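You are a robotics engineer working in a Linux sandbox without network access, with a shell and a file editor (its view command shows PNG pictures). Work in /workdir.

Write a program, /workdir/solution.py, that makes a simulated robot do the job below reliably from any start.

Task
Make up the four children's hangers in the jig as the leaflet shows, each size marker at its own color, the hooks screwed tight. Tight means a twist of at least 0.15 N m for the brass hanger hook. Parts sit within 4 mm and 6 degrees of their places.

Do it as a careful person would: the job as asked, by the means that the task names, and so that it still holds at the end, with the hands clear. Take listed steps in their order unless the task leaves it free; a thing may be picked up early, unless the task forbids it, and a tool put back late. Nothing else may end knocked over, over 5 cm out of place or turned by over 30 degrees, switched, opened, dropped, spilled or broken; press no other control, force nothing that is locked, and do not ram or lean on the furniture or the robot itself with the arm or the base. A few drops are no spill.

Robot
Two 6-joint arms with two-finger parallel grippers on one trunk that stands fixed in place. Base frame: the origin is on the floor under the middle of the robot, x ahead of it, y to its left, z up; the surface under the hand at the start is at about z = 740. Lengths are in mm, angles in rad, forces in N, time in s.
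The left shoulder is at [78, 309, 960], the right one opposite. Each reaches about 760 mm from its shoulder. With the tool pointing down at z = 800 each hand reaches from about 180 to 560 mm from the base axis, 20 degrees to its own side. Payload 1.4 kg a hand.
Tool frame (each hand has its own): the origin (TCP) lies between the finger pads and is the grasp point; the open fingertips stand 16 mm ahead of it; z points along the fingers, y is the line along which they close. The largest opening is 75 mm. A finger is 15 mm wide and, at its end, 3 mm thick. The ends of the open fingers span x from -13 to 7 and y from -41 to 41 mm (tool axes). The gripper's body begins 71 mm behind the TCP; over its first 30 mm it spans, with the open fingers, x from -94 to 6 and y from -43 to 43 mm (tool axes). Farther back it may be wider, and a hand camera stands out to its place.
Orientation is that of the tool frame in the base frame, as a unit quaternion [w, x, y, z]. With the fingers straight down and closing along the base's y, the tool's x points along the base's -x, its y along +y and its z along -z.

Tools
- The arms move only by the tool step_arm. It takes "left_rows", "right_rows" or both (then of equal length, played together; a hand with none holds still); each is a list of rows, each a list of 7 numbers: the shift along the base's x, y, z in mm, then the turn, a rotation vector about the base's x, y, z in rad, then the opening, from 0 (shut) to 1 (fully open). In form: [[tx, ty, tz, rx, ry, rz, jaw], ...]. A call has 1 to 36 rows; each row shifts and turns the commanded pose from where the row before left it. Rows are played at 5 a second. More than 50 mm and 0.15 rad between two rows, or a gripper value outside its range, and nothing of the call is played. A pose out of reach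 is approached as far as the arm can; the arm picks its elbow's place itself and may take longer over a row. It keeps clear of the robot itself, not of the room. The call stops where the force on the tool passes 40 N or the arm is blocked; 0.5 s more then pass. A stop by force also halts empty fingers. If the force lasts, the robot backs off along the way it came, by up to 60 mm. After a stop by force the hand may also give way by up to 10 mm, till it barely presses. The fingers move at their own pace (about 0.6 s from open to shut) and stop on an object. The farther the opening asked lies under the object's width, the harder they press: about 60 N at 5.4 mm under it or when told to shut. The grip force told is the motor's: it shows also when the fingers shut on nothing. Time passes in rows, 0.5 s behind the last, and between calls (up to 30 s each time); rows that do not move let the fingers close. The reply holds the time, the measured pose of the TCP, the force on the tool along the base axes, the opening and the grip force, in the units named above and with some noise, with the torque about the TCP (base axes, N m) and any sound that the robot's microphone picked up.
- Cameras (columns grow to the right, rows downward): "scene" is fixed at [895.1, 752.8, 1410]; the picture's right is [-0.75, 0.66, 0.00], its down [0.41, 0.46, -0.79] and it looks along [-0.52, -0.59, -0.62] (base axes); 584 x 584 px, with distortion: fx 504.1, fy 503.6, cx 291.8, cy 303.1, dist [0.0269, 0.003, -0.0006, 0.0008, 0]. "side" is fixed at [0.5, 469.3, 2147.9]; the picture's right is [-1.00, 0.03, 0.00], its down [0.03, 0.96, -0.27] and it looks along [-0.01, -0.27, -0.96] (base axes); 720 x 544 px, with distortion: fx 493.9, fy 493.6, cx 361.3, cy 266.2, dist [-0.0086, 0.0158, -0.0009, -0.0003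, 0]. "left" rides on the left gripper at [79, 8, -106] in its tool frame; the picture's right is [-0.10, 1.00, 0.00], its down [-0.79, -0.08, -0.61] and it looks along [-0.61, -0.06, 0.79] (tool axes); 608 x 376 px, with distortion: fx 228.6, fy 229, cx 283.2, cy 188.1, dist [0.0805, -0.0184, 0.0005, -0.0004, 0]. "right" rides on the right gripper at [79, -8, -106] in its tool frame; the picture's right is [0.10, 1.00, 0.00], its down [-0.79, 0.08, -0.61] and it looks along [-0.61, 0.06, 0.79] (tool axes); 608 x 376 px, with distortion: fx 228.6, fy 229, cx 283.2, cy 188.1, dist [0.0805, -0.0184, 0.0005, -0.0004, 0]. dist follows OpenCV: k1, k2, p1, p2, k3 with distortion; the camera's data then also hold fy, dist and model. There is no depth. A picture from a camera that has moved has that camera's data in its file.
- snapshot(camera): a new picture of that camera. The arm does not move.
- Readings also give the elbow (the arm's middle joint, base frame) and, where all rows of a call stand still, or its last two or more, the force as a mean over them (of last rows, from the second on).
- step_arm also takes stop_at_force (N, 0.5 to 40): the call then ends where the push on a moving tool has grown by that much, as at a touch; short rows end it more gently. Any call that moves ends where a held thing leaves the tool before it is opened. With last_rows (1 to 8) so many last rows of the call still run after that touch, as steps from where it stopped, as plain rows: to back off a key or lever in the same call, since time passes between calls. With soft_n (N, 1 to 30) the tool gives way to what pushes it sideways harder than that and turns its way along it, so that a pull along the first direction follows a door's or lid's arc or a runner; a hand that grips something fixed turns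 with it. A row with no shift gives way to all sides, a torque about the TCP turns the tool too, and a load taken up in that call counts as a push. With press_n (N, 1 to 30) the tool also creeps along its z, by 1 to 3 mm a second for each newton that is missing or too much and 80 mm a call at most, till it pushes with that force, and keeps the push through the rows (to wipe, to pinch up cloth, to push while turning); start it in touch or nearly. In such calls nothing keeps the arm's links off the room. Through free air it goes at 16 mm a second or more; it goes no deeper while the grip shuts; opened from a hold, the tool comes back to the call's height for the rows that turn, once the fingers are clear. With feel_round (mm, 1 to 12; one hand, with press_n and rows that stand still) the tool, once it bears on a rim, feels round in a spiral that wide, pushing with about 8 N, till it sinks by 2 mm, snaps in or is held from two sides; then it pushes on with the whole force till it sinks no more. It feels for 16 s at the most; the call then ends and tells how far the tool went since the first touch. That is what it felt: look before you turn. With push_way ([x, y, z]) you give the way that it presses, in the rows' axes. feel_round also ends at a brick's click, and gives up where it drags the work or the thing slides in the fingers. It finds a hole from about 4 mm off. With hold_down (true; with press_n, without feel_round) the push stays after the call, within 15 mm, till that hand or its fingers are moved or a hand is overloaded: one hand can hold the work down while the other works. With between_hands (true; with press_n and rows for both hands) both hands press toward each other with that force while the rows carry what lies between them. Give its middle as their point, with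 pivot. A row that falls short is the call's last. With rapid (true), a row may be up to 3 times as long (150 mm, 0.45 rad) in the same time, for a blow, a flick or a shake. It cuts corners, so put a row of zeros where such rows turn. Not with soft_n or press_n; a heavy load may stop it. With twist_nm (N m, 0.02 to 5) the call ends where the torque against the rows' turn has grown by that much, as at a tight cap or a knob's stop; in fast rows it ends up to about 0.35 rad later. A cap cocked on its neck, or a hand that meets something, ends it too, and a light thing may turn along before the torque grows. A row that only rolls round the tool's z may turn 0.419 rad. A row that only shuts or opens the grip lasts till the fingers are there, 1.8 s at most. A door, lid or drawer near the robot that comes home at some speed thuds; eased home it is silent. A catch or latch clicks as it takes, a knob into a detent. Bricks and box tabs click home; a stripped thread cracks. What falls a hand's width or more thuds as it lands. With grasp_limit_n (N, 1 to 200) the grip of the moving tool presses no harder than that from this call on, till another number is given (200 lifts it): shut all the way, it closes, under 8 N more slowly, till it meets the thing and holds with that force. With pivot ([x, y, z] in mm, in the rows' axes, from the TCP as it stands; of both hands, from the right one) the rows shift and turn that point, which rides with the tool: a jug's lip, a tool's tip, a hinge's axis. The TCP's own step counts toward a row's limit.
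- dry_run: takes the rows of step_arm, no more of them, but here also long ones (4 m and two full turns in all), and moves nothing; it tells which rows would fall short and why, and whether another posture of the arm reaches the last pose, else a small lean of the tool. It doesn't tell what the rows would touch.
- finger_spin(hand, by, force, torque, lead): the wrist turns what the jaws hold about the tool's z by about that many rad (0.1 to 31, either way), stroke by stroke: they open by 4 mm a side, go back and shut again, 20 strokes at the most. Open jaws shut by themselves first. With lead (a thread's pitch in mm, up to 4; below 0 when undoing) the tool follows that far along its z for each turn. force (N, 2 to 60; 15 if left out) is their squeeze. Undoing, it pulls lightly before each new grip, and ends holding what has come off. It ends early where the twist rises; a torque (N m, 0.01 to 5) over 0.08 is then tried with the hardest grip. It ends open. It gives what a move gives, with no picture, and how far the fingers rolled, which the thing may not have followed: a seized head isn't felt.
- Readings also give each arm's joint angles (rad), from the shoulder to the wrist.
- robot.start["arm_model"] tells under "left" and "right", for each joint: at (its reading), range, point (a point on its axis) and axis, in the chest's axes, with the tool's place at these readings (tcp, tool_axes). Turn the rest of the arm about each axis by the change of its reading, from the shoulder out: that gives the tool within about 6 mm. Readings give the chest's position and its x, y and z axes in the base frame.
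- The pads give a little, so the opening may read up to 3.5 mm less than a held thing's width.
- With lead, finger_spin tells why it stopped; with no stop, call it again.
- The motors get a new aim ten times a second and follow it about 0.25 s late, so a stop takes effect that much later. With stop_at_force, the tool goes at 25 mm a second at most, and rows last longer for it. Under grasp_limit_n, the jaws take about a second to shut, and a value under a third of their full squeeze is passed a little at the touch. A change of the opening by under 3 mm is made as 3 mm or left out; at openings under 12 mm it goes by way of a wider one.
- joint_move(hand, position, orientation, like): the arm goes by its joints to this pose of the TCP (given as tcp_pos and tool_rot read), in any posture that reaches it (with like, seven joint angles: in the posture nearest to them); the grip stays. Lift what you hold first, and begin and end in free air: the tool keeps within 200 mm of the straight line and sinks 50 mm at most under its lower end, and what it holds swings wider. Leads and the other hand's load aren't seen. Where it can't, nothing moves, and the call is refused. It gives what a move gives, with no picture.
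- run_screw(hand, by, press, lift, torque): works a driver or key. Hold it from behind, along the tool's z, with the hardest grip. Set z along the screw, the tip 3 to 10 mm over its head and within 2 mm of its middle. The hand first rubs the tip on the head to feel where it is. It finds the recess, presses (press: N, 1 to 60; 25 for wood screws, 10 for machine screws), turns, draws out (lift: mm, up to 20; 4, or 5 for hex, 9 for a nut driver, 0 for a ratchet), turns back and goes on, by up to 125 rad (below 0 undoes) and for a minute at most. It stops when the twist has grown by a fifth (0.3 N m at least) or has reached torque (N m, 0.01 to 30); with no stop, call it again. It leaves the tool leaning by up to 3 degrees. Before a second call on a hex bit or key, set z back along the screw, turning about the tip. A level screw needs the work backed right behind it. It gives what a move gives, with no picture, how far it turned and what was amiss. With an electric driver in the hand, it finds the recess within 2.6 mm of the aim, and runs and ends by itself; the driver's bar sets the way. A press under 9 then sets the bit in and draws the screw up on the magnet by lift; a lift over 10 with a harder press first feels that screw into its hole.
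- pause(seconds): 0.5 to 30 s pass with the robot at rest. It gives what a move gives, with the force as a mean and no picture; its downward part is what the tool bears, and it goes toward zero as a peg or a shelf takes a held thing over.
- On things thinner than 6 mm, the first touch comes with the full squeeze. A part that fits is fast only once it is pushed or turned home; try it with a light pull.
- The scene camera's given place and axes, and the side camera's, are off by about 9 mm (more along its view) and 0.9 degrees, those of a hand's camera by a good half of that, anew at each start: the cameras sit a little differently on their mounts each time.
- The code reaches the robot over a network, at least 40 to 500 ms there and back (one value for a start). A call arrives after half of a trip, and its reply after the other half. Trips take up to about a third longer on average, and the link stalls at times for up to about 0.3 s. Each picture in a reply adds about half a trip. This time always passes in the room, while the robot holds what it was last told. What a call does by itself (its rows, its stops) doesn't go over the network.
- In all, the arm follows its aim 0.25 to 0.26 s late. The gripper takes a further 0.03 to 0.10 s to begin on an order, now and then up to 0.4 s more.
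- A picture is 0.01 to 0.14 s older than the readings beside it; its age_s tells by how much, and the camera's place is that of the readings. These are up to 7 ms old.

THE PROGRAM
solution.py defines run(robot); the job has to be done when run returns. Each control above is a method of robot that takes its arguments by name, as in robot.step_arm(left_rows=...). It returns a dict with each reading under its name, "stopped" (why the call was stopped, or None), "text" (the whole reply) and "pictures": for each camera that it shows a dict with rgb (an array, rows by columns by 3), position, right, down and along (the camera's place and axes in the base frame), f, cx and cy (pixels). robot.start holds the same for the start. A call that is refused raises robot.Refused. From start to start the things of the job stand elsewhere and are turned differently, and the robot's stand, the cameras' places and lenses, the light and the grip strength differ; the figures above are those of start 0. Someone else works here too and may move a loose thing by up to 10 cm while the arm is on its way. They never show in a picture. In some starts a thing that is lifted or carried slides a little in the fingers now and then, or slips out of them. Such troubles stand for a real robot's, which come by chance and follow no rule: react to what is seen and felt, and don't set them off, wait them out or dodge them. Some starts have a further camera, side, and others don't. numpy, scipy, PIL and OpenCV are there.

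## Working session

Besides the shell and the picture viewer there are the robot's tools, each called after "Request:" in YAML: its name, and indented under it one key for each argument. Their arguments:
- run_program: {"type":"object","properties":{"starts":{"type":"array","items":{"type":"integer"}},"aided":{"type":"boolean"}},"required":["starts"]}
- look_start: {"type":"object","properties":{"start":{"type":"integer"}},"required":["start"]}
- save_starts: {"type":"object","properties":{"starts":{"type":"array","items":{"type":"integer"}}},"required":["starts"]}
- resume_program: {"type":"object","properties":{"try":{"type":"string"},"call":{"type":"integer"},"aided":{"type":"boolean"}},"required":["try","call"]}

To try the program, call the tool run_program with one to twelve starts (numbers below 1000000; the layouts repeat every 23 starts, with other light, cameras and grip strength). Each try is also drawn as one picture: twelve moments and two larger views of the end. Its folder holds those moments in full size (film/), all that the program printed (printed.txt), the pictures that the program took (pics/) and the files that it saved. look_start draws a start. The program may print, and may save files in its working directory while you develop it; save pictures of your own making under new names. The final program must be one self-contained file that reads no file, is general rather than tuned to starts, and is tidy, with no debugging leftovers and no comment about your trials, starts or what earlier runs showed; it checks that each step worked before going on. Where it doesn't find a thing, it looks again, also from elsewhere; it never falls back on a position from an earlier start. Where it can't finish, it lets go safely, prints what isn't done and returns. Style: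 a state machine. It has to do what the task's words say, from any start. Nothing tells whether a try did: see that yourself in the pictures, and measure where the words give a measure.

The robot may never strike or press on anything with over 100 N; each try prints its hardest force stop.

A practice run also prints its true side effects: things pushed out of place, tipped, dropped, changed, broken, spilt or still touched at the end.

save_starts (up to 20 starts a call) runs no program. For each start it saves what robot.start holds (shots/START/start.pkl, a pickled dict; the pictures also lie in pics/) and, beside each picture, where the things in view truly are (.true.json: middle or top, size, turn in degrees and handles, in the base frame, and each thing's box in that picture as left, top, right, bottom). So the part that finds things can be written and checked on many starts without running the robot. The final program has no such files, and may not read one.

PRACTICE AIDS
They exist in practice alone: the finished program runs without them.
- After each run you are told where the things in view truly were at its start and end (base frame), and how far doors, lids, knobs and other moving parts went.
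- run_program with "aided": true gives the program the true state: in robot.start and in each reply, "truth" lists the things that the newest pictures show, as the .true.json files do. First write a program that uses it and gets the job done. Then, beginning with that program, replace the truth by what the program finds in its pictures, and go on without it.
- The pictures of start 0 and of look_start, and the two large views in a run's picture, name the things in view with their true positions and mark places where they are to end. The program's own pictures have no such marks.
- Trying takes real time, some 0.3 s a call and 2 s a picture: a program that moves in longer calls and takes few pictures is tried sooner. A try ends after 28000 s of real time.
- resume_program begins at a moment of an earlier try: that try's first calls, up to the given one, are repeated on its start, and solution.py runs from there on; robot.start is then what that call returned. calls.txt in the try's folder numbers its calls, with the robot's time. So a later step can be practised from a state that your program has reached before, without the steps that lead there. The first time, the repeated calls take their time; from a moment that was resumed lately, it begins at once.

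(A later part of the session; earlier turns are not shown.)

```bash
cd /workdir && cat src/j_skills.py
```

```text
# ======================================================================================
# Looking closely, picking up, passing on and putting down
# ======================================================================================

AS_TAKEN = np.array([1.5, 0.3, 0.5, 0.7 * DEG, 1.5 * DEG, 0.7 * DEG])
SLID = np.array([5, 0.5, 5, 3 * DEG, 12 * DEG, 3 * DEG])


def look_round(arm, point, distance=210.0, sides=(-40, 40)):
    """Views of a point from several sides. One that shows no fixture to align it with is tried again from farther off."""
    views = {}
    arm.make_way(point)
    for side in sorted(sides, key=lambda s: abs(wrap(arm.bearing(point) + s * DEG - heading(-arm.tool[:3, 0])))):
        for farther in (0, 100):
            tool = arm.vantage(point, distance + farther, arm.bearing(point) + side * DEG, 8 * DEG)
            if tool is not None and arm.route(tool) is not None:
                arm.travel(tool)
                view = arm.observe()
                views.setdefault(side, view)
                if max(view.seen.values(), default=0) > 0.38:
                    views[side] = view
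                    break
    return list(views.values())


def find_again(arm, name):
    """Measure a fixture where it is believed to be, or else search round there. Tells whether it was seen."""
    before = arm.world.fixture(name)
    views = look_round(arm, before[:3, 3] + EZ * 20, 270.0, (-55, 0, 50))
    trace("seen", name, [view.seen for view in views], show(before, arm.world.fixture(name)))
    if views and np.median([view.seen.get(name, 0) for view in views]) > 0.42:
        return True
    return find_fixture(arm.world, name, views, (before[1, 3] - 150, before[1, 3] + 150))


def look_again(arm, part):
    """Measure a part once more from where the hand is; it has to be about where it was."""
    view = arm.observe()
    spread = SAME_LEVEL / (6 if part.kind == "body" else 1)
    frame, agreed = best_fit(*part.solid, [view], spread, arm.world.solids([part]), (5, 3, 2, 2))
    trace("  again", part.kind, agreed, apply(frame, part.shape.middle) - part.at, view.seen)
    if agreed < (0.25 if part.kind == "hook" else 0.35):
        raise Setback("the %s is not where it was" % part.kind)
    part.put(shifted(part.pose, apply(frame, part.shape.middle) - part.at) if part.kind in DISCS else frame)


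def look_at_load(arm):
    """Measure how the held part sits in the fingers, allowing for its having slid. Gives the view."""
    view = arm.observe()
    view.mask_gripper(2, load=False)
    shape, frame, axes = arm.held.shape, view.tool @ arm.hold, view.tool[:3, :3]
    fits = [fit(shape, frame, [view], AS_TAKEN, (), (4, 3, 2, 2), axes), fit(shape, frame, [view], SLID, (), WIDE_SPANS, axes)]
    if (fits[0][1] or 0) < 0.5:
        starts = [turned_about(frame, view.tool[:3, 3], turn(axes[:, 1] * angle * DEG)) for angle in (-12, 12, -25, 25)]
        starts += [shifted(frame, axes @ shift) for shift in ((6, 0, 0), (-6, 0, 0), (4, 0, 5), (-4, 0, 5))]
        fits += [fit(shape, start, [view], SLID, (), WIDE_SPANS, axes) for start in starts]
    trace("  load", arm.held.kind, arm.opening, [(round(q or 0, 2), show_in(view.tool, frame, f)) for f, q in fits[:2]], len(fits))

    def merit(result):
        """A change that shows little, as one along the camera's sight does, has to fit the better."""
        depths = [np.linalg.norm(apply(at, shape.core) - view.eye, axis=1) for at in (frame, result[0])]
        return (result[1] or 0) + 0.1 * (result is fits[0]) - 0.045 * min(6.0, np.abs(depths[1] - depths[0]).mean())

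    trace("   merits", [merit(result) for result in fits])
    frame, agreed = max(fits, key=merit)
    if (agreed or 0) < 0.3:
        raise Setback("the %s does not sit in the fingers as it should" % arm.held.kind)
    arm.hold = inverse(view.tool) @ frame
    view.load = shape, arm.hold
    view.mask_gripper(3)
    return view


def descend(arm, tool, height, slack=5.5):
    """Come in to a pose, or within `slack` of it; the last piece begins from a corrected place."""
    above = shifted(tool, way_in(tool) * height)
    arm.line(above)
    arm.settle(above, 0.7)
    if arm.push(-way_in(tool) * height, 4.0, rest=1) or apart(arm.tool, tool)[0] > slack:
        raise Setback("something is in the way of the fingers")
    if apart(arm.tool, tool)[0] <= 5.5:
        arm.settle(tool, 0.8, 2)


def grasp(arm, part, grip, frame):
    """Shut the fingers on a part that has this pose, and make sure that they hold it."""
    missed = inverse(arm.tool) @ frame @ grip.local
    arm.shut(SQUEEZE[part.kind])
    trace("  grasp", part.kind, missed[:3, 3], arm.opening, arm.force)
    if not max(1.8, grip.width - 3.5) < arm.opening < grip.width + 2.5:
        raise Setback("the fingers missed the %s" % part.kind)
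    arm.take(part, shifted(grip.hold, missed[:3, 3] * (1, 0, 1)))


def pick(arm, part, grip):
    tool = part.pose @ grip.local
    trace("pick", arm.hand, part.kind, part.at, round(tilt_of(part.pose) / DEG), round(grip.cost, 1), tool[:3, 2], grip.opening)
    arm.make_way(part.at)
    arm.jaws(grip.opening)
    arm.travel(shifted(tool, way_in(tool) * HOVER))
    look_again(arm, part)
    shift = way_out(arm, part, grip, ways_out(arm.world, part))
    if shift is None:
        raise Setback("the %s is caught under a hanger" % part.kind)
    descend(arm, part.pose @ grip.local, 18.0)
    if not grip.firm:
        arm.push(-EZ * 6.0, 3.0, rest=1)
    grasp(arm, part, grip, part.pose)
    if shift.any():
        arm.push(EZ * 2)
        arm.line(shifted(arm.aim, shift), 5.0, rest=1)
        part.put(shifted(part.pose, shift))
    back_off(arm, HOVER if grip.firm else 2 * HOVER)
    if grip.firm:
        look_at_load(arm)


def let_go(arm, anchor, slot=None, spare=14.0):
    part, frame, arm.held = arm.held, arm.tool @ arm.hold, None
    part.put(frame, anchor)
    part.slot = slot
    arm.jaws(arm.opening + spare)


def back_off(arm, height=HOVER):
    """Lift the hand straight out as far as the arm can; for the rest of the height it is drawn in too."""
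    way = way_in(arm.aim)
    straight = max([up for up in np.linspace(0, height, 9) if arm.room(shifted(arm.aim, way * up)) > 0.02], default=0.0)
    above = arm.raised(shifted(arm.aim, way * straight), height - straight) if straight < height else None
    arm.follow([shifted(arm.command, way * straight)] + ([] if above is None else [forward(arm.hand, above)[0]]), 10.0, rest=1)


def set_down(arm, firm=True):
    """Put the held part on a free spot, upright if that can be done, or else back where it was."""
    world, part = arm.world, arm.held
    tool = rack_pose(arm) if part.kind == "body" else None
    if tool is None:
        tool = resting_pose(arm, part, arm.hold, arm.opening + 14, free_spots(world, part, abs(arm.hold[2, 2]) > 0.7))
    if tool is None:
        tool = part.pose @ inverse(arm.hold)
    trace("set down", part.kind, tool[:3, 3], tool[:3, 2], round(tilt_of(tool @ arm.hold) / DEG))
    frame = tool @ arm.hold
    arm.make_way(tool[:3, 3])
    arm.travel(shifted(tool, way_in(tool) * (HOVER if firm else 2 * HOVER)))
    if firm:
        look_at_load(arm)
        tool = shifted(tool, EZ * (lowest([(part.shape, frame)]) - lowest([(part.shape, tool @ arm.hold)])))
    descend(arm, tool if firm else shifted(tool, EZ * 2), 8.0, 15.0)
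    let_go(arm, "mat")
    part.put(at_rest(world, part.kind, part.pose))
    back_off(arm)


def put_down_anyhow(arm):
    """Lower the held part onto whatever is under it; afterwards it has to be looked for."""
    for _ in range(12):
        room = arm.clearance(arm.aim, arm.world.solids(), enough=40.0)
        if room > 2 and arm.room(shifted(arm.aim, -EZ * room)) > 0.02:
            arm.push(-EZ * room, 8.0)
    arm.lose_load()


def either_arm(first):
    return sorted(first.world.arms.values(), key=lambda arm: arm is not first)


def carry(part, preferred):
    """Bring a part to a free spot with one arm or the other. Tells whether there was a way."""
    world = preferred.world
    spots = free_spots(world, part, upright(part))[:5]
    for arm in either_arm(preferred):
        grip = best_grip(arm, part, carrying_grips(world, part), lambda g: resting_pose(arm, part, g.hold, g.opening, spots) is not None)
        if grip:
            arm.make_way(spots[0])
            pick(arm, part, grip)
            set_down(arm, grip.firm)
            return True
    return False


def other_hand_error(view, arm):
    """The small shift from where the arm's fingers are believed to be to where this view shows them."""
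    fingers = Group([(FINGERS[side], pose(EY * side * arm.opening / 2)) for side in (-1, 1)])
    frame, agreed = fit(fingers, arm.tool, [view], np.array([4, 4, 4] + [0.5 * DEG] * 3), [], (8, 5, 3, 2, 2))
    trace("  other hand", agreed, frame[:3, 3] - arm.tool[:3, 3])
    return (frame[:3, 3] - arm.tool[:3, 3]) * ((agreed or 0) > 0.4)


def hand_over(giver, taker, tool, grip):
    """Pass the held part from hand to hand, and measure from the side how the taker has it."""
    part = giver.held
    trace("hand over", tool[:3, 3], tool[:3, 2], (tool @ giver.hold @ grip.local)[:3, 2])
    giver.make_way(tool[:3, 3])
    giver.travel(tool)
    taker.jaws(grip.opening)
    before = giver.tool @ giver.hold @ grip.local @ pose(-EZ * 28)
    taker.travel(before)
    taker.settle(before, 1.0)
    view = look_at_load(giver)
    frame = shifted(giver.tool @ giver.hold, -other_hand_error(view, taker))
    taker.line(frame @ grip.local, 6.0)
    taker.settle(frame @ grip.local, 1.0, 2)
    grasp(taker, part, grip, frame)
    giver.held = None
    giver.jaws(giver.opening + 22)
    giver.line(giver.aim @ pose(-EZ * 35), 10.0)
    giver.jaws(WIDEST)
    view = giver.observe()
    fingers = shifted(taker.tool, other_hand_error(view, taker))
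    frame, agreed = fit(part.shape, fingers @ taker.hold, [view], SLID / 2, hand_solids(taker.hand, fingers, taker.opening), WIDE_SPANS[1:], fingers[:3, :3])
    trace("  from the side", agreed, show_in(fingers, fingers @ taker.hold, frame))
    if (agreed or 0) > 0.4:
        along_pads = difference(np.eye(4), inverse(fingers) @ frame @ inverse(taker.hold)) * (1, 0, 1, 0, 1, 0)
        taker.hold = nudge(np.eye(4), along_pads) @ taker.hold
    giver.park()


def rake(arm, part):
    """Draw a hook that lies beyond reach nearer, with the shut fingers in its loop. Tells whether there was a way."""
    world, base, options = arm.world, arm_base(arm.hand) * (1, 1, 0), []
    centre = apply(part.pose, EZ * LOOP_CENTRE) * (1, 1, 0)
    floor, gap_way = float(world.ground(centre)), unit(part.pose[:3, :3] @ (0.5, 0, -0.87))
    moves = list(itertools.product(range(-75, 76, 15), (30, 50, 75, 100, 130)))
    for (swing, length), whim in zip(moves, whims(part, len(moves))):
        way = level(arm.bearing(centre) + math.pi + swing * DEG)
        track = centre + np.outer(np.linspace(0, length + 8, 12), way)
        gain = norm(centre - base) - norm(track[-1] - base)
        if (world.ground(track, 10) <= floor).all() and gain > 15:
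            starts = ((centre + way * 7, 0.0), (centre + unit(base - centre) * 10, 1.5))
            for (start, risk), pitch, roll in itertools.product(starts, (25, 35, 43, 50, 56, 59), (0, 90, -90)):
                tool = pad_at(start, tool_axes(arm.bearing(centre), pitch * DEG) @ turn(EZ * roll * DEG), 0)
                tool[2, 3] += floor + 0.5 - lowest(hand_solids(arm.hand, tool, 0)[:2])
                cost = pitch / 10 - gain / 20 + 4 * max(0, way @ gap_way - 0.5) + risk + whim + strain(arm, tool)
                options.append((cost, (tool, 0.0, way * length)))
    return sweep_along(arm, part, options)


def shove(arm, part):
    """Push a disc that cannot be taken to where it has more room, best cradled by both fingertips. Tells whether there was a way."""
    world, radius, options = arm.world, part.shape.high[0], []
    things = np.vstack([apply(frame, shape.points) for shape, frame in world.solids([part])])
    tree = cKDTree(things[things[:, 2] > world.ground(things, 1.0) + 1, :2])

    def drawback(point):
        return max(0.0, radius + 25 - tree.query(point[:2])[0]) + 0.1 * norm(point - (world.edge + 130, 0, point[2]))

    moves = list(itertools.product(np.arange(0, 360, 15) * DEG, (15, 30, 50, 80, 120)))
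    stances = [(0, radius), (180, radius)] + [(yaw, 0.0) for yaw in range(0, 360, 45)]
    for (angle, length), whim in zip(moves, whims(part, len(moves))):
        gain, way = drawback(part.at) - drawback(part.at + level(angle) * length), level(angle)
        if gain > 3 and can_slide(world, part, way * length):
            for (yaw, opening), pitch in itertools.product(stances, (0, 15, 30, 42)):
                tool = pad_at(part.at - way * (radius + 8), tool_axes(angle + yaw * DEG, pitch * DEG), 0)
                tool[2, 3] += world.ground(tool[:3, 3], 4.0) + 4.0 - lowest(hand_solids(arm.hand, tool, opening)[:2])
                cost = pitch / 20 - gain / 4 + length / 40 + 3 * (opening == 0) + whim + strain(arm, tool)
                options.append((cost, (tool, opening, way * (length + 7))))
    return sweep_along(arm, part, options)


def sweep_along(arm, part, options):
    """Make the cheapest of these strokes over the ground for which there is room. Tells whether there was one."""
    obstacles = arm.world.keep_out + arm.world.solids([part])

    def extra(option):
        tool, opening, stroke = option
        cost = crowding(arm, tool, opening, obstacles)
        return cost if cost == np.inf else max(cost, *(crowding(arm, shifted(tool, stroke * k / 4), opening, obstacles, heights=(0,)) for k in (1, 2, 3, 4)))

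    best = cheapest(options, extra)
    if best is None:
        return False
    tool, opening, stroke = best
    trace("sweep", part.kind, tool[:3, 3], tool[:3, 2], stroke)
    arm.make_way(part.at)
    arm.jaws(opening)
    arm.travel(shifted(tool, EZ * 30))
    arm.settle(shifted(tool, EZ * 30), 1.0)
    before = part.at
    look_again(arm, part)
    tool = shifted(tool, (part.at - before) * (1, 1, 0))
    arm.line(shifted(tool, EZ * 8))
    arm.settle(shifted(tool, EZ * 8), 0.8)
    arm.line(shifted(tool, -EZ * 2.5), 4.0, rest=1)
    arm.line(shifted(tool, stroke - EZ * 2.5), 6.0, rest=1)
    arm.line(shifted(tool, stroke - unit(stroke) * 6 + EZ * 15), 10.0)
    back_off(arm, 25.0)
    part.put(shifted(part.pose, stroke - unit(stroke) * 7))
    return True
```

```bash
cd /workdir && cat src/h_parts.py; cat dev.py; cat exp/rec.py
```

```text
# ======================================================================================
# Finding and measuring parts
# ======================================================================================

FAR_OFF = 680.0  # beyond this x the leaflet may stand, whose drawings look much like parts
BLUR = 0.25  # so many pixels all edges may seem to lie too far out or in
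ANY_POSE = np.array([5, 5, 5, 12 * DEG, 12 * DEG, 12 * DEG])
SAME_LEVEL = np.array([5, 5, 0.3, 0.5 * DEG, 0.5 * DEG, 6 * DEG])
WIDE_SPANS = (10, 7, 4, 3, 2, 2)


def fit(shape, frame, views, spread, screens=(), spans=(3, 2.5, 2, 2), axes=np.eye(3)):
    """Lay a shape on the edges in the views; spread is how far it may shift and turn along these axes.

    Gives its pose and the share of its edges that agree, which is None where too little of it shows."""
    total, spread, judged = np.zeros(7), np.r_[spread, BLUR], []
    for span in spans:
        centre = apply(frame, shape.middle)
        basis, sureness, pull, judged = twists_at(centre, axes), np.diag(spread ** -2.0), -total / spread ** 2, []
        for view in views:
            marks = view.visible(shape, frame, screens)
            if len(marks) >= 8:
                errors, slopes, weights = view.match(marks, span)
                errors, slopes = errors + total[6], np.c_[twist_slopes(marks, slopes) @ basis, np.ones(len(marks))]
                sureness += slopes.T * weights @ slopes / 0.7 ** 2
                pull -= slopes.T * weights @ errors / 0.7 ** 2
                judged.append((errors, weights))
        step = np.linalg.solve(sureness, pull)
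        total += step
        frame = shifted(turned_about(frame, centre, turn(axes @ step[3:6])), axes @ step[:3])
    return frame, agreement(*np.hstack(judged)) if judged else None


def best_fit(shape, frame, views, spread, screens, spans):
    """The better of a near and a wide search for a shape's edges."""
    results = [fit(shape, frame, views, spread, screens, some) for some in (spans, WIDE_SPANS)]
    return max(((found, agreed or 0.0) for found, agreed in results), key=lambda result: result[1])


class Hunt:
    """A search by colour and edges for one kind of part in some views."""

    def __init__(self, world, kind, views, but=()):
        self.world, self.kind, self.shape, self.screens = world, kind, SHAPES[kind], world.solids(but)
        self.maps = {view: world.likeness(view, kind) for view in views}
        self.open = {view: ~view.blind for view in views}
        self.random = np.random.default_rng(0)
        self.rule_out(STRIP, world.fixture("jig"))
        for part in world.standing():
            if part not in but and math.dist(HUES[part.kind], HUES[kind]) < 0.45:
                self.rule_out(*part.solid)

    def rule_out(self, shape, frame):
        for view, free in self.open.items():
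            free &= ~view.cover(shape, inverse(view.camera) @ frame, 1)

    def nearest_views(self, point):
        """Up to four views that show the point from near by, and from different sides where there is a choice."""
        around = point + 12 * np.vstack([np.eye(3), -np.eye(3)])
        rest, chosen = [view for view in self.maps if view.locate(around)[1].mean() > 0.6], []
        while rest and len(chosen) < 4:
            chosen.append(min(rest, key=lambda v: norm(v.eye - point) + sum(max(0, 90 - norm(v.eye - c.eye)) for c in chosen)))
            rest.remove(chosen[-1])
        return chosen

    def merit(self, views, positions, rotations, blur):
        """For each trial pose, how much of the shape falls on its colour."""
        points = positions[:, None] + (self.shape.core - self.shape.middle) @ rotations.transpose(0, 2, 1)
        hits, count = 0.0, 0.0
        for view in views:
            pixels, shown = view.locate(points)
            image = np.dstack([cv2.GaussianBlur(self.maps[view] * self.open[view], (0, 0), blur), np.float32(self.open[view])])
            values = view.sample(image, pixels) * shown[..., None]
            hits, count = hits + values[..., 0].sum(1), count + values[..., 1].sum(1)
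        return hits / np.maximum(count, 0.7 * len(self.shape.core) * len(views))

    def climb(self, views, positions, rotations):
        """The best pose to be reached from these trials, and its merit."""
        shift, swing = 4.0, 10 * DEG
        for blur in (2.0, 1.6, 1.2, 0.9, 0.7):
            best = np.argsort(-self.merit(views, positions, rotations, blur))[:12]
            picks = np.r_[best, self.random.choice(best, 350)]
            steps = self.random.normal(size=(len(picks), 6)) * (np.arange(len(picks)) >= len(best))[:, None]
            positions = positions[picks] + steps[:, :3] * shift
            rotations = Rotation.from_rotvec(steps[:, 3:] * swing).as_matrix() @ rotations[picks]
            shift, swing = 0.6 * shift, 0.65 * swing
        merit = self.merit(views, positions, rotations, 0.5)
        return pose(positions[merit.argmax()], rotations[merit.argmax()]) @ pose(-self.shape.middle), merit.max()

    def trials(self, view, pixels, tilt, count=1500):
        """Poses with about this tilt in which the part might rest and show at these pixels."""
        random = self.random
        angles = np.c_[random.uniform(0, 2 * math.pi, count), random.normal(tilt, 6 * DEG, count), random.normal(0, 8 * DEG, count)]
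        rotations = Rotation.from_euler("ZXZ", angles).as_matrix()
        core = (self.shape.core - self.shape.middle) @ rotations.transpose(0, 2, 1)
        raised = np.where(random.random(count) < 0.85, random.uniform(1, 12, count), random.uniform(12, 70, count))
        spot = core[np.arange(count), random.integers(core.shape[1], size=count)] * (0.5 if self.kind in DISCS else 1.0)
        heights = TABLE + raised + spot[:, 2] - core[..., 2].min(1)
        return view.on_level(pixels[random.integers(len(pixels), size=count)], heights) - spot, rotations

    def blobs(self):
        """Patches of the colour over the table that nothing known explains, the likeliest first."""
        found, usual = [], LOOKS_AS_LARGE_AS[self.kind]
        for view, likeness in self.maps.items():
            count, labels, stats, centres = cv2.connectedComponentsWithStats(np.uint8((likeness > 0.4) & self.open[view]))
            for label, place in zip(range(1, count), view.on_level(centres, TABLE + 12)[1:]):
                sight = place - view.eye
                area = stats[label, cv2.CC_STAT_AREA] * (sight @ view.camera[:3, 2]) ** 3 / norm(sight) / view.focal.prod()
                if 200 < place[0] < 850 and -480 < place[1] < 800 and norm(sight) < 560 and 0.2 * usual < area < 6 * usual:
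                    rank = abs(math.log(area / usual)) + norm(sight) / 200 - likeness[labels == label].mean()
                    found.append((rank, view, place, np.argwhere(labels == label)[:, ::-1]))
        return [blob[1:] for blob in sorted(found, key=lambda blob: blob[0])]

    def judge(self, views, frame, spans=(3, 2.5, 2, 2)):
        """A grade from 0 to 1 for how well edges and colours bear a pose out, and the fitted pose."""
        frame, agreed = fit(self.shape, frame, views, ANY_POSE if len(views) > 1 else SAME_LEVEL, self.screens, spans)
        merit = self.merit(views, apply(frame, self.shape.middle)[None], frame[None, :3, :3], 0.5)[0]
        solids = [(self.shape, frame)]
        rests = self.world.headroom(solids, -5.0) > -5 and (self.world.headroom(solids, 5.0) < 7 or gap(solids, self.screens, 5.0) < 5)
        return rests * (agreed or 0.0) * min(1.0, 0.2 + merit / 0.7), frame

    def measure(self, frame):
        """The best grade and pose near this one; a disc is tried at other tilts too."""
        centre = apply(frame, self.shape.middle)
        views = self.nearest_views(centre)
        if not views:
            return 0.0, frame
        results = [self.judge(views, frame)]
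        if self.kind in DISCS and len(views) > 1 and (results[0][0] < 0.8 or tilt_of(frame) > 5 * DEG):
            tilts = (22,) if self.kind == "ring" else (30, 60, 90)
            axes = [np.eye(3)] + [turn(level(k * math.pi / 3) * t * DEG) for t in tilts for k in range(3 if t == 90 else 6)]
            rough = [self.judge(views[:3], pose(centre, rotation), (3, 2)) for rotation in axes]
            results += [self.judge(views, start) for _, start in [rough[0]] + sorted(rough[1:], key=lambda r: -r[0])[:2]]
        return max(results, key=lambda result: result[0] + 0.03 * abs(result[1][2, 2]) * (self.kind in DISCS))

    def find(self, wanted):
        """Grades and poses of up to so many parts that are not yet known."""
        found, failed = [], []
        for view, place, pixels in self.blobs():
            while sum(grade > SURE for grade, _ in found) < wanted and len(failed) < 6 + 3 * wanted:
                pixels = pixels[self.open[view][pixels[:, 1], pixels[:, 0]]]
                if len(pixels) < 14 or sum(norm(place - other) < 25 for other in failed) > 1:
                    break
                views = [view] + [other for other in self.nearest_views(place) if other is not view][:3]
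                tilts = (0,) if self.kind in DISCS else (0, math.pi / 2, -math.pi / 2)
                climbs = [self.climb(views, *self.trials(view, pixels, tilt)) for tilt in tilts]
                enough = max(0.25, 0.75 * max(merit for _, merit in climbs))
                grade, frame = max([(0.0, None)] + [self.measure(frame) for frame, merit in climbs if merit > enough], key=lambda r: r[0])
                if grade < PLAUSIBLE or grade < SURE and frame[0, 3] > FAR_OFF:
                    failed.append(place)
                    break
                found.append((grade, frame))
                self.rule_out(self.shape, frame)
        return sorted(found, key=lambda result: -result[0])[:wanted]


def home_of(kind):
    return "rack" if kind == "body" else "mat"


def at_rest(world, kind, frame):
    """A pose with what is known of how things rest: a body or a disc that is nearly square on the ground is so."""
    if kind == "body" and tilt_of(frame) < 6 * DEG and abs(frame[2, 3] - world.ground(frame[:3, 3])) < 5:
        return shifted(frame, EZ * (world.ground(frame[:3, 3]) - frame[2, 3]))
    if kind not in DISCS:
        return frame
    if frame[2, 2] < 0:
        frame = frame @ pose(rotation=turn(EX * math.pi))
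    height = world.ground(frame[:3, 3]) + SHAPES[kind].high[2]
    if tilt_of(frame) < 9 * DEG and abs(frame[2, 3] - height) < 3.5:
        return pose((*frame[:2, 3], height))
    return frame


def take_stock(world, views, kinds=tuple(COUNTS), near=None):
    """Measure the loose parts in these views (near a point) anew, drop those that are gone, and seek missing ones of these kinds."""
    for kind, total in COUNTS.items():
        for part in world.loose(kind):
            showing = [view for view in views if view.shows_well(*part.solid)]
            if showing and (near is None or norm(part.at - near) < 90):
                grade, frame = Hunt(world, kind, showing, [part]).measure(part.pose)
                trace("  stock", kind, round(grade, 2), part.at, apply(frame, part.shape.middle) - part.at, round(tilt_of(frame) / DEG))
                if grade < PLAUSIBLE:
                    world.lose(part)
                else:
                    part.grade = grade
                    part.put(at_rest(world, kind, frame))
        own = [part for part in world.parts if part.kind == kind]
        missing = total - (world.sure_of(kind) if kind in kinds else len(own))
        for grade, frame in Hunt(world, kind, views).find(missing) if missing > 0 and views else []:
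            own.append(world.add(kind, home_of(kind), at_rest(world, kind, frame), grade))
            trace("  found", kind, round(grade, 2), own[-1].at, round(tilt_of(own[-1].pose) / DEG))
        for part in sorted(own, key=lambda part: -part.grade)[total:]:
            world.parts.remove(part)
import sys,os,time,types; sys.path[:0]=['/workdir']
from lib0 import *
_src=''.join(open(f).read() for f in sorted(glob.glob(os.environ.get('SRC','/workdir/src')+'/*.py'))+['/workdir/exp/rec.py'])
open('/workdir/tmp/all.py','w').write(_src)
exec(compile(_src,'/workdir/tmp/all.py','exec'))
def trace(*a): print(' '.join(map(fmt,a))[:260])
def draw(p,px,fx=2,g=.8,col=(0,0,255)):
    im=cv2.resize((255*(p.rgb[:,:,::-1]/255.)**g).astype(np.uint8),None,fx=fx,fy=fx,interpolation=cv2.INTER_CUBIC)
    for u in px: cv2.circle(im,tuple(np.round(((u+.5)*fx-.5)*16).astype(int)),12,col,-1,shift=4)
    return im
def rundir(run): return sorted(glob.glob(f'/workdir/runs/{run}*'),key=len)[0]
_logs={}
def log(run):
    if run not in _logs: _logs[run]={e['n'] if e['call']!='start' else 0:e for e in pickle.load(open(rundir(run)+'/log.pkl','rb'))}
    return _logs[run]
def reading(run,n):
    L=log(run)
    while n not in L or 'left_opening' not in L[n]: n-=1
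    return L[n]
def view(run,n,load=None):
    e=log(run)[n]; h=e['kw']['camera']; d=dict(e['pictures'][h])
    F=sorted(glob.glob(rundir(run)+'/pics/*.png'),key=lambda f:int(os.path.basename(f).split('_')[0])); S=snaps(run); f=F[S.index(n)-len(S)]
    assert norm(np.array(json.load(open(f[:-3]+'json'))['position'])-d['position'])<.2
    d['rgb']=cv2.imread(f)[:,:,::-1].copy(); v=View(d,h,reading(run,n)[h+'_opening'],load); v.n=n; return v
def snaps(run,a=0,b=1e9): return [n for n,e in log(run).items() if e['call']=='snapshot' and a<=n<=b]
class Dummy:
    class Refused(Exception): pass
def job_at(run,n,name='*'):
    f=max((f for f in glob.glob(rundir(run)+f'/st/*_{name}.pkl') if int(os.path.basename(f)[:4])<=n),key=lambda f:(os.path.basename(f)[:4],os.path.getmtime(f)))
    r=Dummy(); r.start=reading(run,int(os.path.basename(f)[:4])); j=Job(r); restore(j,f); return j
def overlay(v,solids,screens=(),fx=2): return draw(v,np.vstack([np.zeros((0,2))]+[v.project(v.visible(*s,screens).at) for s in solids]),fx)
def crop(im,v,p,r=70,fx=2):
    u=((v.project(np.array(p))+.5)*fx).astype(int); im=cv2.copyMakeBorder(im,*[r*fx]*4,0); return im[u[1]:u[1]+2*r*fx,u[0]:u[0]+2*r*fx]
def moves(run,name='',a=0,b=1e9,thr=10):
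    "print places at which a thing is newly seen"
    known=[]
    for n in snaps(run):
        for t in log(run)[n].get('truth') or []:
            c=np.array(t['centre']); k=t['name']
            if name in k and not any(k==q and norm(c-p)<thr for q,p in known):
                known.append((k,c))
                if a<=n<=b: print(n,k[:22],c.round(),t.get('yaw'),t.get('tilt'))


import glob, os, pickle, time, traceback
np.set_printoptions(suppress=True,precision=1,linewidth=400)
def show(a,b): return difference(a,b)/[1,1,1,DEG,DEG,DEG]
def show_in(tool,a,b): return np.r_[tool[:3,:3].T@(b[:3,3]-a[:3,3]),tool[:3,:3].T@turn_vector(b[:3,:3]@a[:3,:3].T)/DEG]
TRACE=[]
def fmt(x):
    if isinstance(x,(float,np.floating)): return '%.2f'%x
    if isinstance(x,dict): return '{'+' '.join(f'{k}:{fmt(v)}' for k,v in x.items())+'}'
    if isinstance(x,(list,tuple)): return '('+' '.join(map(fmt,x))+')'
    return ' '.join(str(x).split()) if isinstance(x,np.ndarray) else str(x)
def trace(*a):
    r=Rec.one
    with open('trace.txt','a') as f: f.write(f'{r.n:4d} '+' '.join(map(fmt,a))+'\n')
class Rec:
    one=None
    def __init__(s,robot):
        Rec.one=s; s.r=robot; s.start=robot.start; s.Refused=robot.Refused; s.n=0; s.t=robot.start.get('t',0); s.log=[]; s.keep(robot.start,'start',{})
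    def keep(s,o,name,kw):
        s.log.append(dict(o,call=name,kw=kw,n=s.n,pictures={c:{k:v for k,v in p.items() if k!='rgb'} for c,p in (o.get('pictures') or {}).items()}))
    def __getattr__(s,name):
        def f(**kw):
            s.n+=1; o=getattr(s.r,name)(**kw); s.keep(o,name,kw); s.last=o; s.t=o.get('t',s.t)
            for line in o.get('text','').split('\n'):
                if any(w in line.lower() for w in ('sound','heard','thud','click','crack')): trace('SOUND',line[:200])
            return o
        return f
    def save(s): pickle.dump(s.log,open('log.pkl','wb'))
def dump(job,name):
    w=job.world; r=job.robot; ix=lambda p: w.parts.index(p) if p in w.parts else None
    os.makedirs('st',exist_ok=True)
    pickle.dump(dict(rig={k:q for k,q in vars(w.rig).items() if k!='shapes'},world={k:q for k,q in vars(w).items() if k not in('rig','arms','parts','keep_out')},
      keep_out=[(s.low,s.high,p) for s,p in w.keep_out],state=name,resume=job.resume.__name__,part=ix(job.part),
      job={k:q for k,q in vars(job).items() if k not in('robot','world','left','right','resume','part')},
      parts=[{k:q for k,q in vars(p).items() if k not in('shape','rig')} for p in w.parts],n=r.n,number=next(View.numbers),
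      arms={h:dict({k:q for k,q in vars(a).items() if k not in('robot','world','rig','held')},held=ix(a.held)) for h,a in w.arms.items()}),open(f'st/{r.n:04d}_{name}.pkl','wb'))
def restore(job,f):
    w=job.world; s=pickle.load(open(f,'rb')); vars(w.rig).update(s['rig']); w.rig.shapes={n:SHAPES[n] for n in w.rig.fixtures}; vars(w).update(s['world'])
    w.keep_out=[(Shape([box(*np.c_[a,b].ravel(),None,200)]),p) for a,b,p in s['keep_out']]
    for d in s['parts']:
        p=Part('ring',w.rig,'mat',np.eye(4),0); vars(p).update(d,shape=SHAPES[d['kind']]); w.parts.append(p)
    for h,d in s['arms'].items(): vars(w.arms[h]).update(d); w.arms[h].held=None if d['held'] is None else w.parts[d['held']]
    vars(job).update(s['job']); job.resume=getattr(job,s['resume']); job.part=None if s['part'] is None else w.parts[s['part']]
    View.numbers=itertools.count(s['number']+1); job.robot.n=s['n']
    return getattr(job,s['state'])
def wrap_states(job,until):
    def wrapped(name,f):
        def g(self):
            if name not in('survey','choose'): dump(self,name)
            trace('STATE',name,round(self.robot.t),'cpu',round(time.process_time()))
            if until(self,name): return None
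            try: return f(self)
            except (Setback,self.robot.Refused) as e: trace('SETBACK',e,[fr.name for fr in traceback.extract_tb(e.__traceback__)][2:]); raise
        g.__name__=name; return g
    for name in ('survey','place_jig','choose','seek','fetch','make_room','align','pass_on','mount','screw','check','inspect','put_jig_back','recover','finish'):
        setattr(Job,name,wrapped(name,getattr(Job,name)))
def run(robot):
    robot=Rec(robot); wrap_states(None,UNTIL); job=Job(robot); state=job.survey
    try:
        if robot.t>0: state=restore(job,RESUME)
        state=BEFORE(job) or state; job.run(state); job.report()
    except Exception: trace(traceback.format_exc()); traceback.print_exc(limit=-2)
    finally: robot.save(); trace('END',round(robot.t),'cpu',round(time.process_time()))
UNTIL=lambda job,name: job.attempts['setbacks']>12
BEFORE=lambda job: None
RESUME=None

def set_home(job,run):
    import re
    l=[l for l in open(f'/workdir/runs/{run}/trace.txt') if 'jig at' in l][0]
    x,y,a=map(float,re.search(r'\[(.*?)\]',l).group(1).split()); job.world.jig_home=flat_pose(x,y,TABLE,a*DEG)
```

```bash
cd /workdir && cat src/f_arm.py; sed -n 1,50p src/e_rig.py
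```

```text
# ======================================================================================
# Moving an arm
# ======================================================================================

class Setback(Exception):
    """A step did not work out; the state machine looks again and takes it up anew."""


class Bump(Setback):
    """An arm has run into something."""


class Arm:
    """One arm. Poses given to it are true poses in the room; it corrects for the arm's errors."""

    def __init__(self, robot, hand, world):
        self.robot, self.hand, self.world, self.rig = robot, hand, world, world.rig
        self.note(robot.start)
        self.command, self.jaw = self.read, self.opening
        self.held, self.hold, self.width = None, np.eye(4), 0.0
        self.margin = 0.12
        world.arms[hand] = self

    def note(self, reply):
        w, x, y, z = reply[self.hand + "_tool_rot"]
        self.read = pose(reply[self.hand + "_tcp_pos"], Rotation.from_quat([x, y, z, w]).as_matrix())
        self.force = np.array(reply[self.hand + "_ft_force"], float)
        self.moment = np.array(reply[self.hand + "_moment"], float)
        self.opening = float(reply[self.hand + "_opening"])
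        self.joints = np.delete(reply[self.hand + "_joint angles"], 2)

    @property
    def tool(self):
        return self.rig.true_tool(self.hand, self.read)

    @property
    def aim(self):
        """The true pose that the arm is told to take; against a touch it lies beyond the tool."""
        return self.rig.true_tool(self.hand, self.command)

    def room(self, tool):
        """How far the joints are from their ends, both as they read and as they truly stand."""
        if meets_robot(tool):
            return -1.0
        return min(joint_room(self.rig.read_joints(self.hand, tool)), joint_room(backward(self.hand, tool)))

    def solids(self, tool=None, opening=None):
        tool = self.tool if tool is None else tool
        solids = arm_solids(self.hand, tool, self.opening if opening is None else opening)
        return solids + ([(self.held.shape, tool @ self.hold)] if self.held else [])

    def as_read(self, tool):
        joints = self.rig.read_joints(self.hand, tool)
        if joint_room(joints) < 0:
            raise Setback("a pose is out of reach")
        return forward(self.hand, joints)[0]

    def send(self, goals, jaws=None, **options):
        """Play one row for each goal (a pose as the arm reads it). Tells whether the call was stopped."""
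        jaws = [self.jaw] * len(goals) if jaws is None else jaws
        for first in range(0, len(goals), 36):
            rows, before = [], self.command
            for goal, jaw in zip(goals[first:first + 36], jaws[first:first + 36]):
                step = np.r_[goal[:3, 3] - before[:3, 3], turn_vector(goal[:3, :3] @ before[:3, :3].T)]
                rows.append([*map(float, step.round(5)), float(np.clip(jaw / WIDEST, 0, 1))])
                before, self.jaw = goal, jaw
            reply = self.robot.step_arm(**{self.hand + "_rows": rows}, **options)
            self.command = before
            for arm in self.world.arms.values():
                arm.note(reply)
            stop = reply["stopped"] or ("fell short" if "as far as the arm can" in reply["text"] else None)
            if stop:
                trace("  stopped", self.hand, stop)
                self.command = self.read
            for arm in self.world.arms.values():
                arm.check_load(stop or "")
            if stop and ("blocked" in stop or "force on the tool" in stop):
                raise Bump("the %s arm has run into something" % self.hand)
            if stop:
                return stop
        return None

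    def check_load(self, stop):
        gone = "(%s hand): the held thing left" % self.hand in stop or self.opening < self.width - max(1.6, 0.2 * self.width)
        if self.held and self.jaw == 0 and gone:
            raise Setback("the %s slipped out of the fingers" % self.lose_load().kind)

    def lose_load(self):
        """Until it is found, the part is taken to have fallen back to where it was picked up."""
        part, self.held = self.held, None
        part.grade, self.world.fallen, self.world.last_loss = 0.0, True, self.tool[:3, 3]
        return part

    def follow(self, waypoints, pace=30.0, spin=0.13, rest=0, **options):
        """Go straight from one pose (as read) to the next."""
        goals = [self.command]
        for point in waypoints:
            start, (length, angle) = goals[-1], apart(goals[-1], point)
            count = max(1, math.ceil(max(length / pace, angle / spin) - 1e-6))
            goals += [blend(start, point, (k + 1) / count) for k in range(count)]
        return self.send(goals[1:] + goals[-1:] * rest, **options)

    def line(self, tool, pace=15.0, **options):
        """Go straight to a pose."""
        start, (length, angle) = self.aim, apart(self.aim, tool)
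        count = max(1, int(max(length / 40, angle / 0.25)))
        return self.follow([self.as_read(blend(start, tool, (k + 1) / count)) for k in range(count)], pace, **options)

    def push(self, shift, pace=5.0, **options):
        """Shift the aim, keeping whatever pressure there is."""
        return self.follow([shifted(self.command, shift)], pace, **options)

    def spin(self, point, angle, feed=0.0, **options):
        """Turn about the upright through a point, rising by feed."""
        start, count = self.aim, math.ceil(abs(angle) / 0.14)
        shares = np.arange(1, count + 1) / count
        return self.send([self.as_read(shifted(turned_about(start, point, turn(EZ * angle * s)), EZ * feed * s)) for s in shares], **options)

    def settle(self, tool, tolerance=0.5, tries=4):
        """In free air, correct until the readings say that the tool is there."""
        goal = self.as_read(tool)
        for _ in range(tries):
            length, angle = apart(self.read, goal)
            if length < tolerance and angle < 0.6 * DEG * max(1.0, tolerance):
                break
            turned = goal[:3, :3] @ self.read[:3, :3].T @ self.command[:3, :3]
            self.follow([pose(self.command[:3, 3] + goal[:3, 3] - self.read[:3, 3], turned)], 10.0, rest=1)
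            self.command = goal

    def jaws(self, opening):
        if abs(opening - self.jaw) > 0.5:
            self.send([self.command] * 3, [opening] * 3)

    def shut(self, force):
        self.send([self.command] * 5, [0.0] * 5, grasp_limit_n=force)

    def take(self, part, hold):
        self.held, self.hold, self.width = part, hold, self.opening

    def twist(self):
        """The torque against a clockwise turn about the upright through the fingers."""
        return float(self.moment[2])

    def look(self):
        data = self.robot.snapshot(camera=self.hand)["pictures"][self.hand]
        return View(data, self.hand, self.opening, self.held and (self.held.shape, self.hold))

    def observe(self):
        """A picture that is aligned with the fixtures."""
        view = self.look()
        self.world.learn(view)
        return view

    def clearance(self, tool, obstacles, opening=None, enough=15.0):
        solids = self.solids(tool, opening)
        return gap(solids, obstacles, min(enough, self.world.headroom(solids)))

    def sweep(self, a, b):
        """Joint angles on the way from one posture to another."""
        count = max(1, math.ceil(np.abs(b - a).max() / 0.07))
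        return [a + (b - a) * (k + 1) / count for k in range(count)]

    def raised(self, tool, height):
        """A posture above this pose, drawn in toward the arm's base as far as reach demands."""
        inward = unit((arm_base(self.hand) - tool[:3, 3]) * (1, 1, 0))
        for back in range(0, 260, 10):
            above = shifted(tool, EZ * height + inward * back)
            if self.room(above) > self.margin:
                return self.rig.read_joints(self.hand, above)
        return None

    def detours(self, here, tool):
        """Lists of postures to go by: none, then higher and higher ones, then such as come in from the side."""
        yield []
        floor = max(here[2, 3], tool[2, 3])
        for aside, height in itertools.product((None,) + tuple(range(8)), (0, 30, 60, 100, 140, 190)):
            shift = np.zeros(3) if aside is None else 75 * level(self.bearing(tool[:3, 3]) + math.pi + aside * 135 * DEG)
            stops = [self.raised(p, floor + height - p[2, 3]) for p in (here, shifted(tool, shift))]
            yield stops if aside is None else stops + [self.raised(shifted(tool, shift), 5)]
            if aside is not None:
                yield [self.raised(shifted(here, shift), 5), self.raised(shifted(here, shift), floor + height - here[2, 3]),
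                       self.raised(tool, floor + height - tool[2, 3])]

    def route(self, tool):
        """Postures that lead to the pose with room to spare; None if there is no way."""
        obstacles = self.world.obstacles(self)
        start, end = backward(self.hand, self.command), self.rig.read_joints(self.hand, tool)
        start = self.joints if start is None else start
        if joint_room(end) < 0:
            return None
        here = self.aim
        ends = [(at, min(room - 1, 0.7 * room)) for at in (here, tool) for room in [self.clearance(at, obstacles)]]

        def free(joints, ample):
            at = self.rig.tool_at(self.hand, joints)
            wanted = min([ample] + [room + 0.15 * apart(at, place)[0] for place, room in ends])
            return (meets_robot(here) or not meets_robot(at)) and self.clearance(at, obstacles, enough=max(wanted, 1.0)) >= wanted

        for ample in (12.0, 4.0):
            for stops in self.detours(here, tool):
                if all(stop is not None for stop in stops):
                    stops = [start] + stops + [end]
                    way = [joints for a, b in zip(stops, stops[1:]) for joints in self.sweep(a, b)]
                    if all(free(joints, ample) for joints in way[::3] + way[1::3] + way[2::3]):
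                        return way
        return None

    def travel(self, tool):
        """Go to a pose through free air."""
        way = self.route(tool)
        if way is None:
            raise Setback("no free way for the %s hand" % self.hand)
        poses = [forward(self.hand, joints)[0] for joints in way]
        if self.follow(poses, 40.0, rest=1):
            raise Setback("the %s hand was stopped on its way" % self.hand)
        if apart(self.read, self.command)[0] > 4:
            self.settle(tool, 2.0)

    def park(self):
        home = pose((230, 100 + 380 * SIDE[self.hand], 1000), tool_axes(0))
        if apart(self.aim, home)[0] > 20:
            self.travel(home)

    def make_way(self, point):
        """Have the other arm leave the place where this one is to work."""
        for other in self.world.arms.values():
            if other is not self and SIDE[other.hand] * (other.tool[1, 3] - point[1]) < 330:
                other.park()

    def facing(self, target, distance, yaw, pitch=0.0, roll=0.0):
        """The pose from which the camera has the target in the free middle of its picture."""
        axes = tool_axes(yaw, pitch, roll)
        sight = unit((-0.38, -0.06 * SIDE[self.hand], 0.92))
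        return pose(target - axes @ (sight * distance + MOUNT[self.hand][:3, 3]), axes)

    def bearing(self, point):
        return heading(point - arm_base(self.hand))

    def vantage(self, target, distance, yaw, pitch=0.0, roll=0.0):
        """A free pose near the one asked for from which the camera faces the target, or None."""
        obstacles = self.world.obstacles(self)
        options = itertools.product((0, -20, 20, 45, 70, 100), (0, 6, 12, 18, 26, 34), (0, 15, 30, 50))
        for farther, lean, back in sorted(options, key=lambda o: abs(o[0]) / 20 + o[1] / 6 + o[2] / 10):
            outward = self.bearing(target)
            heads = yaw - np.clip(wrap(yaw - outward), -back * DEG, back * DEG)
            tool = self.facing(target, distance + farther, heads, pitch, roll)
            tool = turned_about(tool, target, turn(-level(outward + math.pi / 2) * lean * DEG))
            if self.room(tool) > self.margin and self.clearance(tool, obstacles) > 12:
                return tool
        return None


# ======================================================================================
# Calibration: the arms' errors and the fixtures' places, from the hand cameras' pictures
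# ======================================================================================

class View(Picture):
    """A hand camera's picture together with the state of its arm."""

    numbers = itertools.count()

    def __init__(self, data, hand, opening, load=None):
        super().__init__(data)
        self.hand, self.opening, self.load = hand, opening, load
        self.joints = backward(hand, self.told @ inverse(MOUNT[hand]))
        self.tool = self.told @ inverse(MOUNT[hand])
        self.number, self.give = next(View.numbers), np.zeros(6)
        self.seen = {}

    def fingers(self):
        return [(FINGERS[k], self.tool @ pose(EY * k * self.opening / 2)) for k in (-1, 1)]

    def mask_gripper(self, grow, fingers=True, load=True):
        back = inverse(self.camera)
        self.blind = self.cover(PALM, back @ self.tool, grow)
        for shape, place in self.fingers() if fingers else []:
            self.blind |= self.cover(shape, back @ place, grow)
        if load and self.load:
            self.blind |= self.cover(self.load[0], back @ self.tool @ self.load[1], grow + 3)


class Rig:
    """A Gaussian belief about each arm (errors of its joints, its stand and its camera's mount) and the fixtures (x, y, yaw)."""

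    JOINTS, STAND, CAMERA = slice(0, 14), slice(14, 20), slice(20, 26)
    USUAL = np.r_[[0.0] * 6, np.array([0.045, 0.06, 0.5, 0.8, 0.12, 0, 0, 0]) * DEG, 0, 0, -1.8, 0, -0.8 * DEG, 0, [0.0] * 6]
    ARM = np.r_[np.array([0.5, 0.6, 0.6, 2.3, 1.5, 3.2, 0.03, 0.1, 0.2, 0.3, 0.08, 0.8, 3.5, 0.4]) * DEG,
                9, 6, 2, np.array([0.25, 0.3, 0.1]) * DEG, [3.8] * 3, [0.3 * DEG] * 3]
    STRETCHED = np.array([[1, 0, 0, 0, 0, 0], [0, -0.47, 1, -0.3, 0, 0], [0, 0, 0, 1, 0, 0]]).T
    GIVE = np.array([0.07, 0.07, 0.07, 0.09, 0.09, 0.15]) * DEG
    PLACE = np.array([20.0, 20.0, 5 * DEG])
    PIXEL = 0.8

    def __init__(self):
        size = len(self.ARM)
        self.index = {hand: np.arange(size) + k * size for k, hand in enumerate(HANDS)}
        self.usual, self.spread = np.tile(self.USUAL, 2), np.tile(self.ARM, 2)
        self.values, self.sureness = self.usual, np.diag(self.spread ** -2.0)
        self.fixtures, self.shapes, self.lessons = {}, {}, {}
        self.give = {hand: np.zeros(6) for hand in HANDS}
```

```bash
cd /workdir && grep -n "SETBACK" runs/030_start41/trace.txt | head -5 | cut -c1-170; grep "== hook" runs/030_start41/trace.txt | head -8
```

```text
474:1042 SETBACK the fingers missed the hook's loop (screw_hook)
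498:1099 SETBACK there is no way to take the hook ()
506:1110 SETBACK there is no way to take the hook ()
561:1293 SETBACK there is no way to take the hook ()
569:1304 SETBACK there is no way to take the hook ()
 625 == hook 0 1
 764 == hook 1 1
 895 == hook 3 1
1050 == hook 3 2
1074 == hook 3 3
1095 == hook 3 4
1106 == hook 3 5
1117 == hook 3 6
```

```bash
cd /workdir && awk '$1>=895 && $1<=1100' runs/030_start41/trace.txt | grep -v "STATE\|merits" | cut -c1-170; cat tmp/h2.py tmp/h5.py
```

```text
 895   on stud hook 0.65 [ 0.4 0.7 -0.3]
 895   hanger 1 0.79 moved [-0.1 1.1 0.1] off [-0.3 0.2 0.4 -0.2 -0. -0.6]
 895   on stud hook 0.76 [ 0.1 0. -0.3]
 895 == hook 3 1
 899   stock hook 0.83 [ 486.4 -137.1 787. ] [-0.1 0.4 0.9] 0
 899   stock hook 0.79 [481.8 -71.4 786.2] [-0.5 0.2 0.9] 0
 899 pick left hook [481.3 -71.2 787.1] 0 5.00 [ 0.5 0. -0.9] 26.00
 903   again hook 0.80 [-0.4 0.1 -0.1] {jig:0.72 mat:0.57}
 909   grasp hook [-1. -0.5 -1.3] 3.10 [-2.2 2. -0.7]
 911   load hook 3.10 ((0.48 [ 0.6 -1.3 -0.4 0.9 0.6 -0.5]) (0.74 [ 4.1 -1.3 -2.7 0.6 4.8 -1.3])) 10
 913   load hook 3.10 ((0.77 [ 0. 0. -0. -0.1 0.2 0.1]) (0.79 [-0.3 0.1 1.1 -0. 0.3 0.7])) 2
 913   close 3 0.70 0.63
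 918    feel 5.00 -0.91 8.20
 918   hop [0 0] -0.91 [7.3 0. 1.1] [-2.1 -1.4 10.8]
 921   lift test 8.72 23.60 17.67
 927    feel 5.00 -0.85 10.70
 927   hop [2. 0.] -0.85 [ 0.4 -1. 0.9] [-1.5 -1.9 9.9]
 930   lift test 9.63 12.41 10.29
 934    feel 5.00 -0.27 11.10
 934   hop [-2. 0.] -0.27 [6.8 4.3 0.4] [-0.8 -0.7 11.2]
 937   lift test 9.22 13.82 9.47
 943    feel 5.00 4.84 0.20
 944    feel 7.50 5.82 3.30
 945    feel 10.00 6.61 8.40
 945   hop [1. 1.7] 6.61 [ 0.8 -2.6 -6.6] [-0.8 0. 8.9]
 948   lift test 10.12 20.19 6.76
 951    feel 5.00 5.06 0.20
 952    feel 7.50 6.25 7.50
 952   hop [-1. -1.7] 6.25 [-1.6 3.1 -6.2] [-1.1 -0.8 7.9]
 955   lift test 9.07 21.08 10.05
 961    feel 5.00 4.63 0.20
 962    feel 7.50 6.02 6.00
 962   hop [-1. 1.7] 6.02 [ 0.7 -1.7 -6. ] [-0.5 0. 5.9]
 965   lift test 9.57 22.90 8.52
 971    feel 5.00 4.07 0.20
 972    feel 7.50 5.76 4.50
 973    feel 10.00 6.46 8.00
 973   hop [ 1. -1.7] 6.46 [-2.4 2.1 -6.4] [-2.8 -1.3 7.8]
 976   lift test 10.96 26.95 12.77
 984 seen jig ({jig:0.54 rack:0.74} {jig:0.57 rack:1.00 mat:0.97} {jig:0.70 mat:0.92}) [-0. 0. 0. 0. 0. -0.]
 990   hanger 3 0.82 moved [0.4 2. 0.1] off [ 0.8 0.9 0.4 -0.1 0.4 0.1]
 992   load hook 3.10 ((0.28 [-0.3 0.3 -0.4 0. 1. 0.2]) (0.43 [ 0.8 3.2 -1.5 -1.2 3. 5.2])) 10
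 992   close 3 0.58 0.46
 994   load hook 3.10 ((0.72 [-0. -0. -0.1 0.1 0.1 0. ]) (0.71 [ 0.2 0.1 -2. 0.3 -0.6 0.1])) 2
 994   close 3 0.61 0.60
 999    feel 5.00 0.77 3.40
 999   hop [0 0] 0.77 [ 2.9 0.6 -0.7] [-0.9 -1.8 3.1]
1002   lift test 10.45 34.16 15.88
1008    feel 5.00 1.02 2.80
1009    feel 7.50 1.13 4.20
1009   hop [2. 0.] 1.13 [ 3.6 -0.6 -0.9] [0.9 0.2 4.4]
1012   lift test 9.65 17.08 17.61
1018    feel 5.00 0.87 4.20
1018   hop [-2. 0.] 0.87 [ 5.4 2.1 -0.7] [-0.8 0.4 3.2]
1021   lift test 10.67 16.73 11.26
1027    feel 5.00 5.28 1.00
1028    feel 7.50 6.39 1.60
1029    feel 10.00 6.71 2.80
1029   hop [1. 1.7] 6.71 [ 4.8 -3.1 -6.6] [-0.8 0.2 2.4]
1032   lift test 9.20 11.52 15.19
1042 SETBACK the fingers missed the hook's loop (screw_hook)
1050 seen jig ({jig:0.49 rack:0.93} {jig:0.60 rack:0.98 mat:0.98} {jig:0.72 mat:0.94}) [-0. -0. 0. 0. 0. -0.]
1050 == hook 3 2
1056   on stud hook 0.13 [-1.7 0.5 0.6]
1056   hanger 3 0.58 moved [19.7 2.1 0.7] off [21.6 0.7 1.2 -0.1 8.7 0.1]
1056   on stud hook 0.12 [-0.1 0.2 3.9]
1062   found hook 0.57 [384. 345.5 755.6] 108
1068 seen mat ({jig:0.72 mat:0.96} {jig:0.64 rack:0.99 mat:0.88} {mat:0.91}) [-0. -0. 0. 0. 0. -0.]
1074   stock hook 0.65 [384. 345.5 755.6] [ 0.1 -0.1 0.1] 107
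1074 == hook 3 3
1074 straighten 3 [65.7 0. 40.1] [ 0. 0. -1.]
1087   seated [ 0.2 -1. -0.9] [-0.8 -0.3 0.9]
1095   hanger 3 0.77 moved [-0.3 0.2 0.6] off [-0.3 0.2 0.6 0.1 -0.2 0.5]
1095 == hook 3 4
1099   stock hook 0.53 [384.2 345.4 755.7] [-0.3 -0.1 0.5] 108
1099 SETBACK there is no way to take the hook ()
from dev import *
def hist(r,near,a=0,b=1e9):
    last=None; prev=None
    for n,e in log(r).items():
        for t in e.get('truth') or []:
            if t['name']=='hanger body' and norm(np.array(t['centre'][:2])-near)<22 and a<=n<=b:
                s=(t['centre'],t['tilt'])
                if s!=last: print('  ',prev,'->',n,e['call'],s)
                last=s; prev=n
if __name__=='__main__':
    hist('023_start20',(312,124),100,760)
    r='023_start20'
    for n in range(318,346):
        e=log(r)[n]
        if e['call']=='step_arm':
            h='left' if 'left_rows' in e['kw'] else 'right'; print(n,h,len(e['kw'][h+'_rows']),e[h+'_tcp_pos'],e[h+'_ft_force'],e[h+'_opening'])
from dev import *
def rel(r,a,b):
    T=open(rundir(r)+'/trace.txt').read().split('\n')
    for l in T:
        if '  hop' in l and a<=int(l[:4])<=b:
            n=int(l[:4]); e=log(r)[n]; tcp=np.array(e['left_tcp_pos']); tr=e.get('truth') or []
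            hs=[t for t in tr if 'hook' in t['name'] and norm(np.array(t['centre'])-tcp)<60]; bs=[t for t in tr if 'marker' in t['name']]
            if not hs: continue
            h=hs[0]; m=min(bs,key=lambda t:norm(np.array(t['centre'])-h['centre']))
            print(l[:34],np.array(h['centre'])-m['centre'],'tilt',h['tilt'],m['tilt'],e['left_opening'])
if __name__=='__main__':
    rel('023_start25',894,975); rel('023_start25',1040,1100); rel('023_start25',1248,1345)
```

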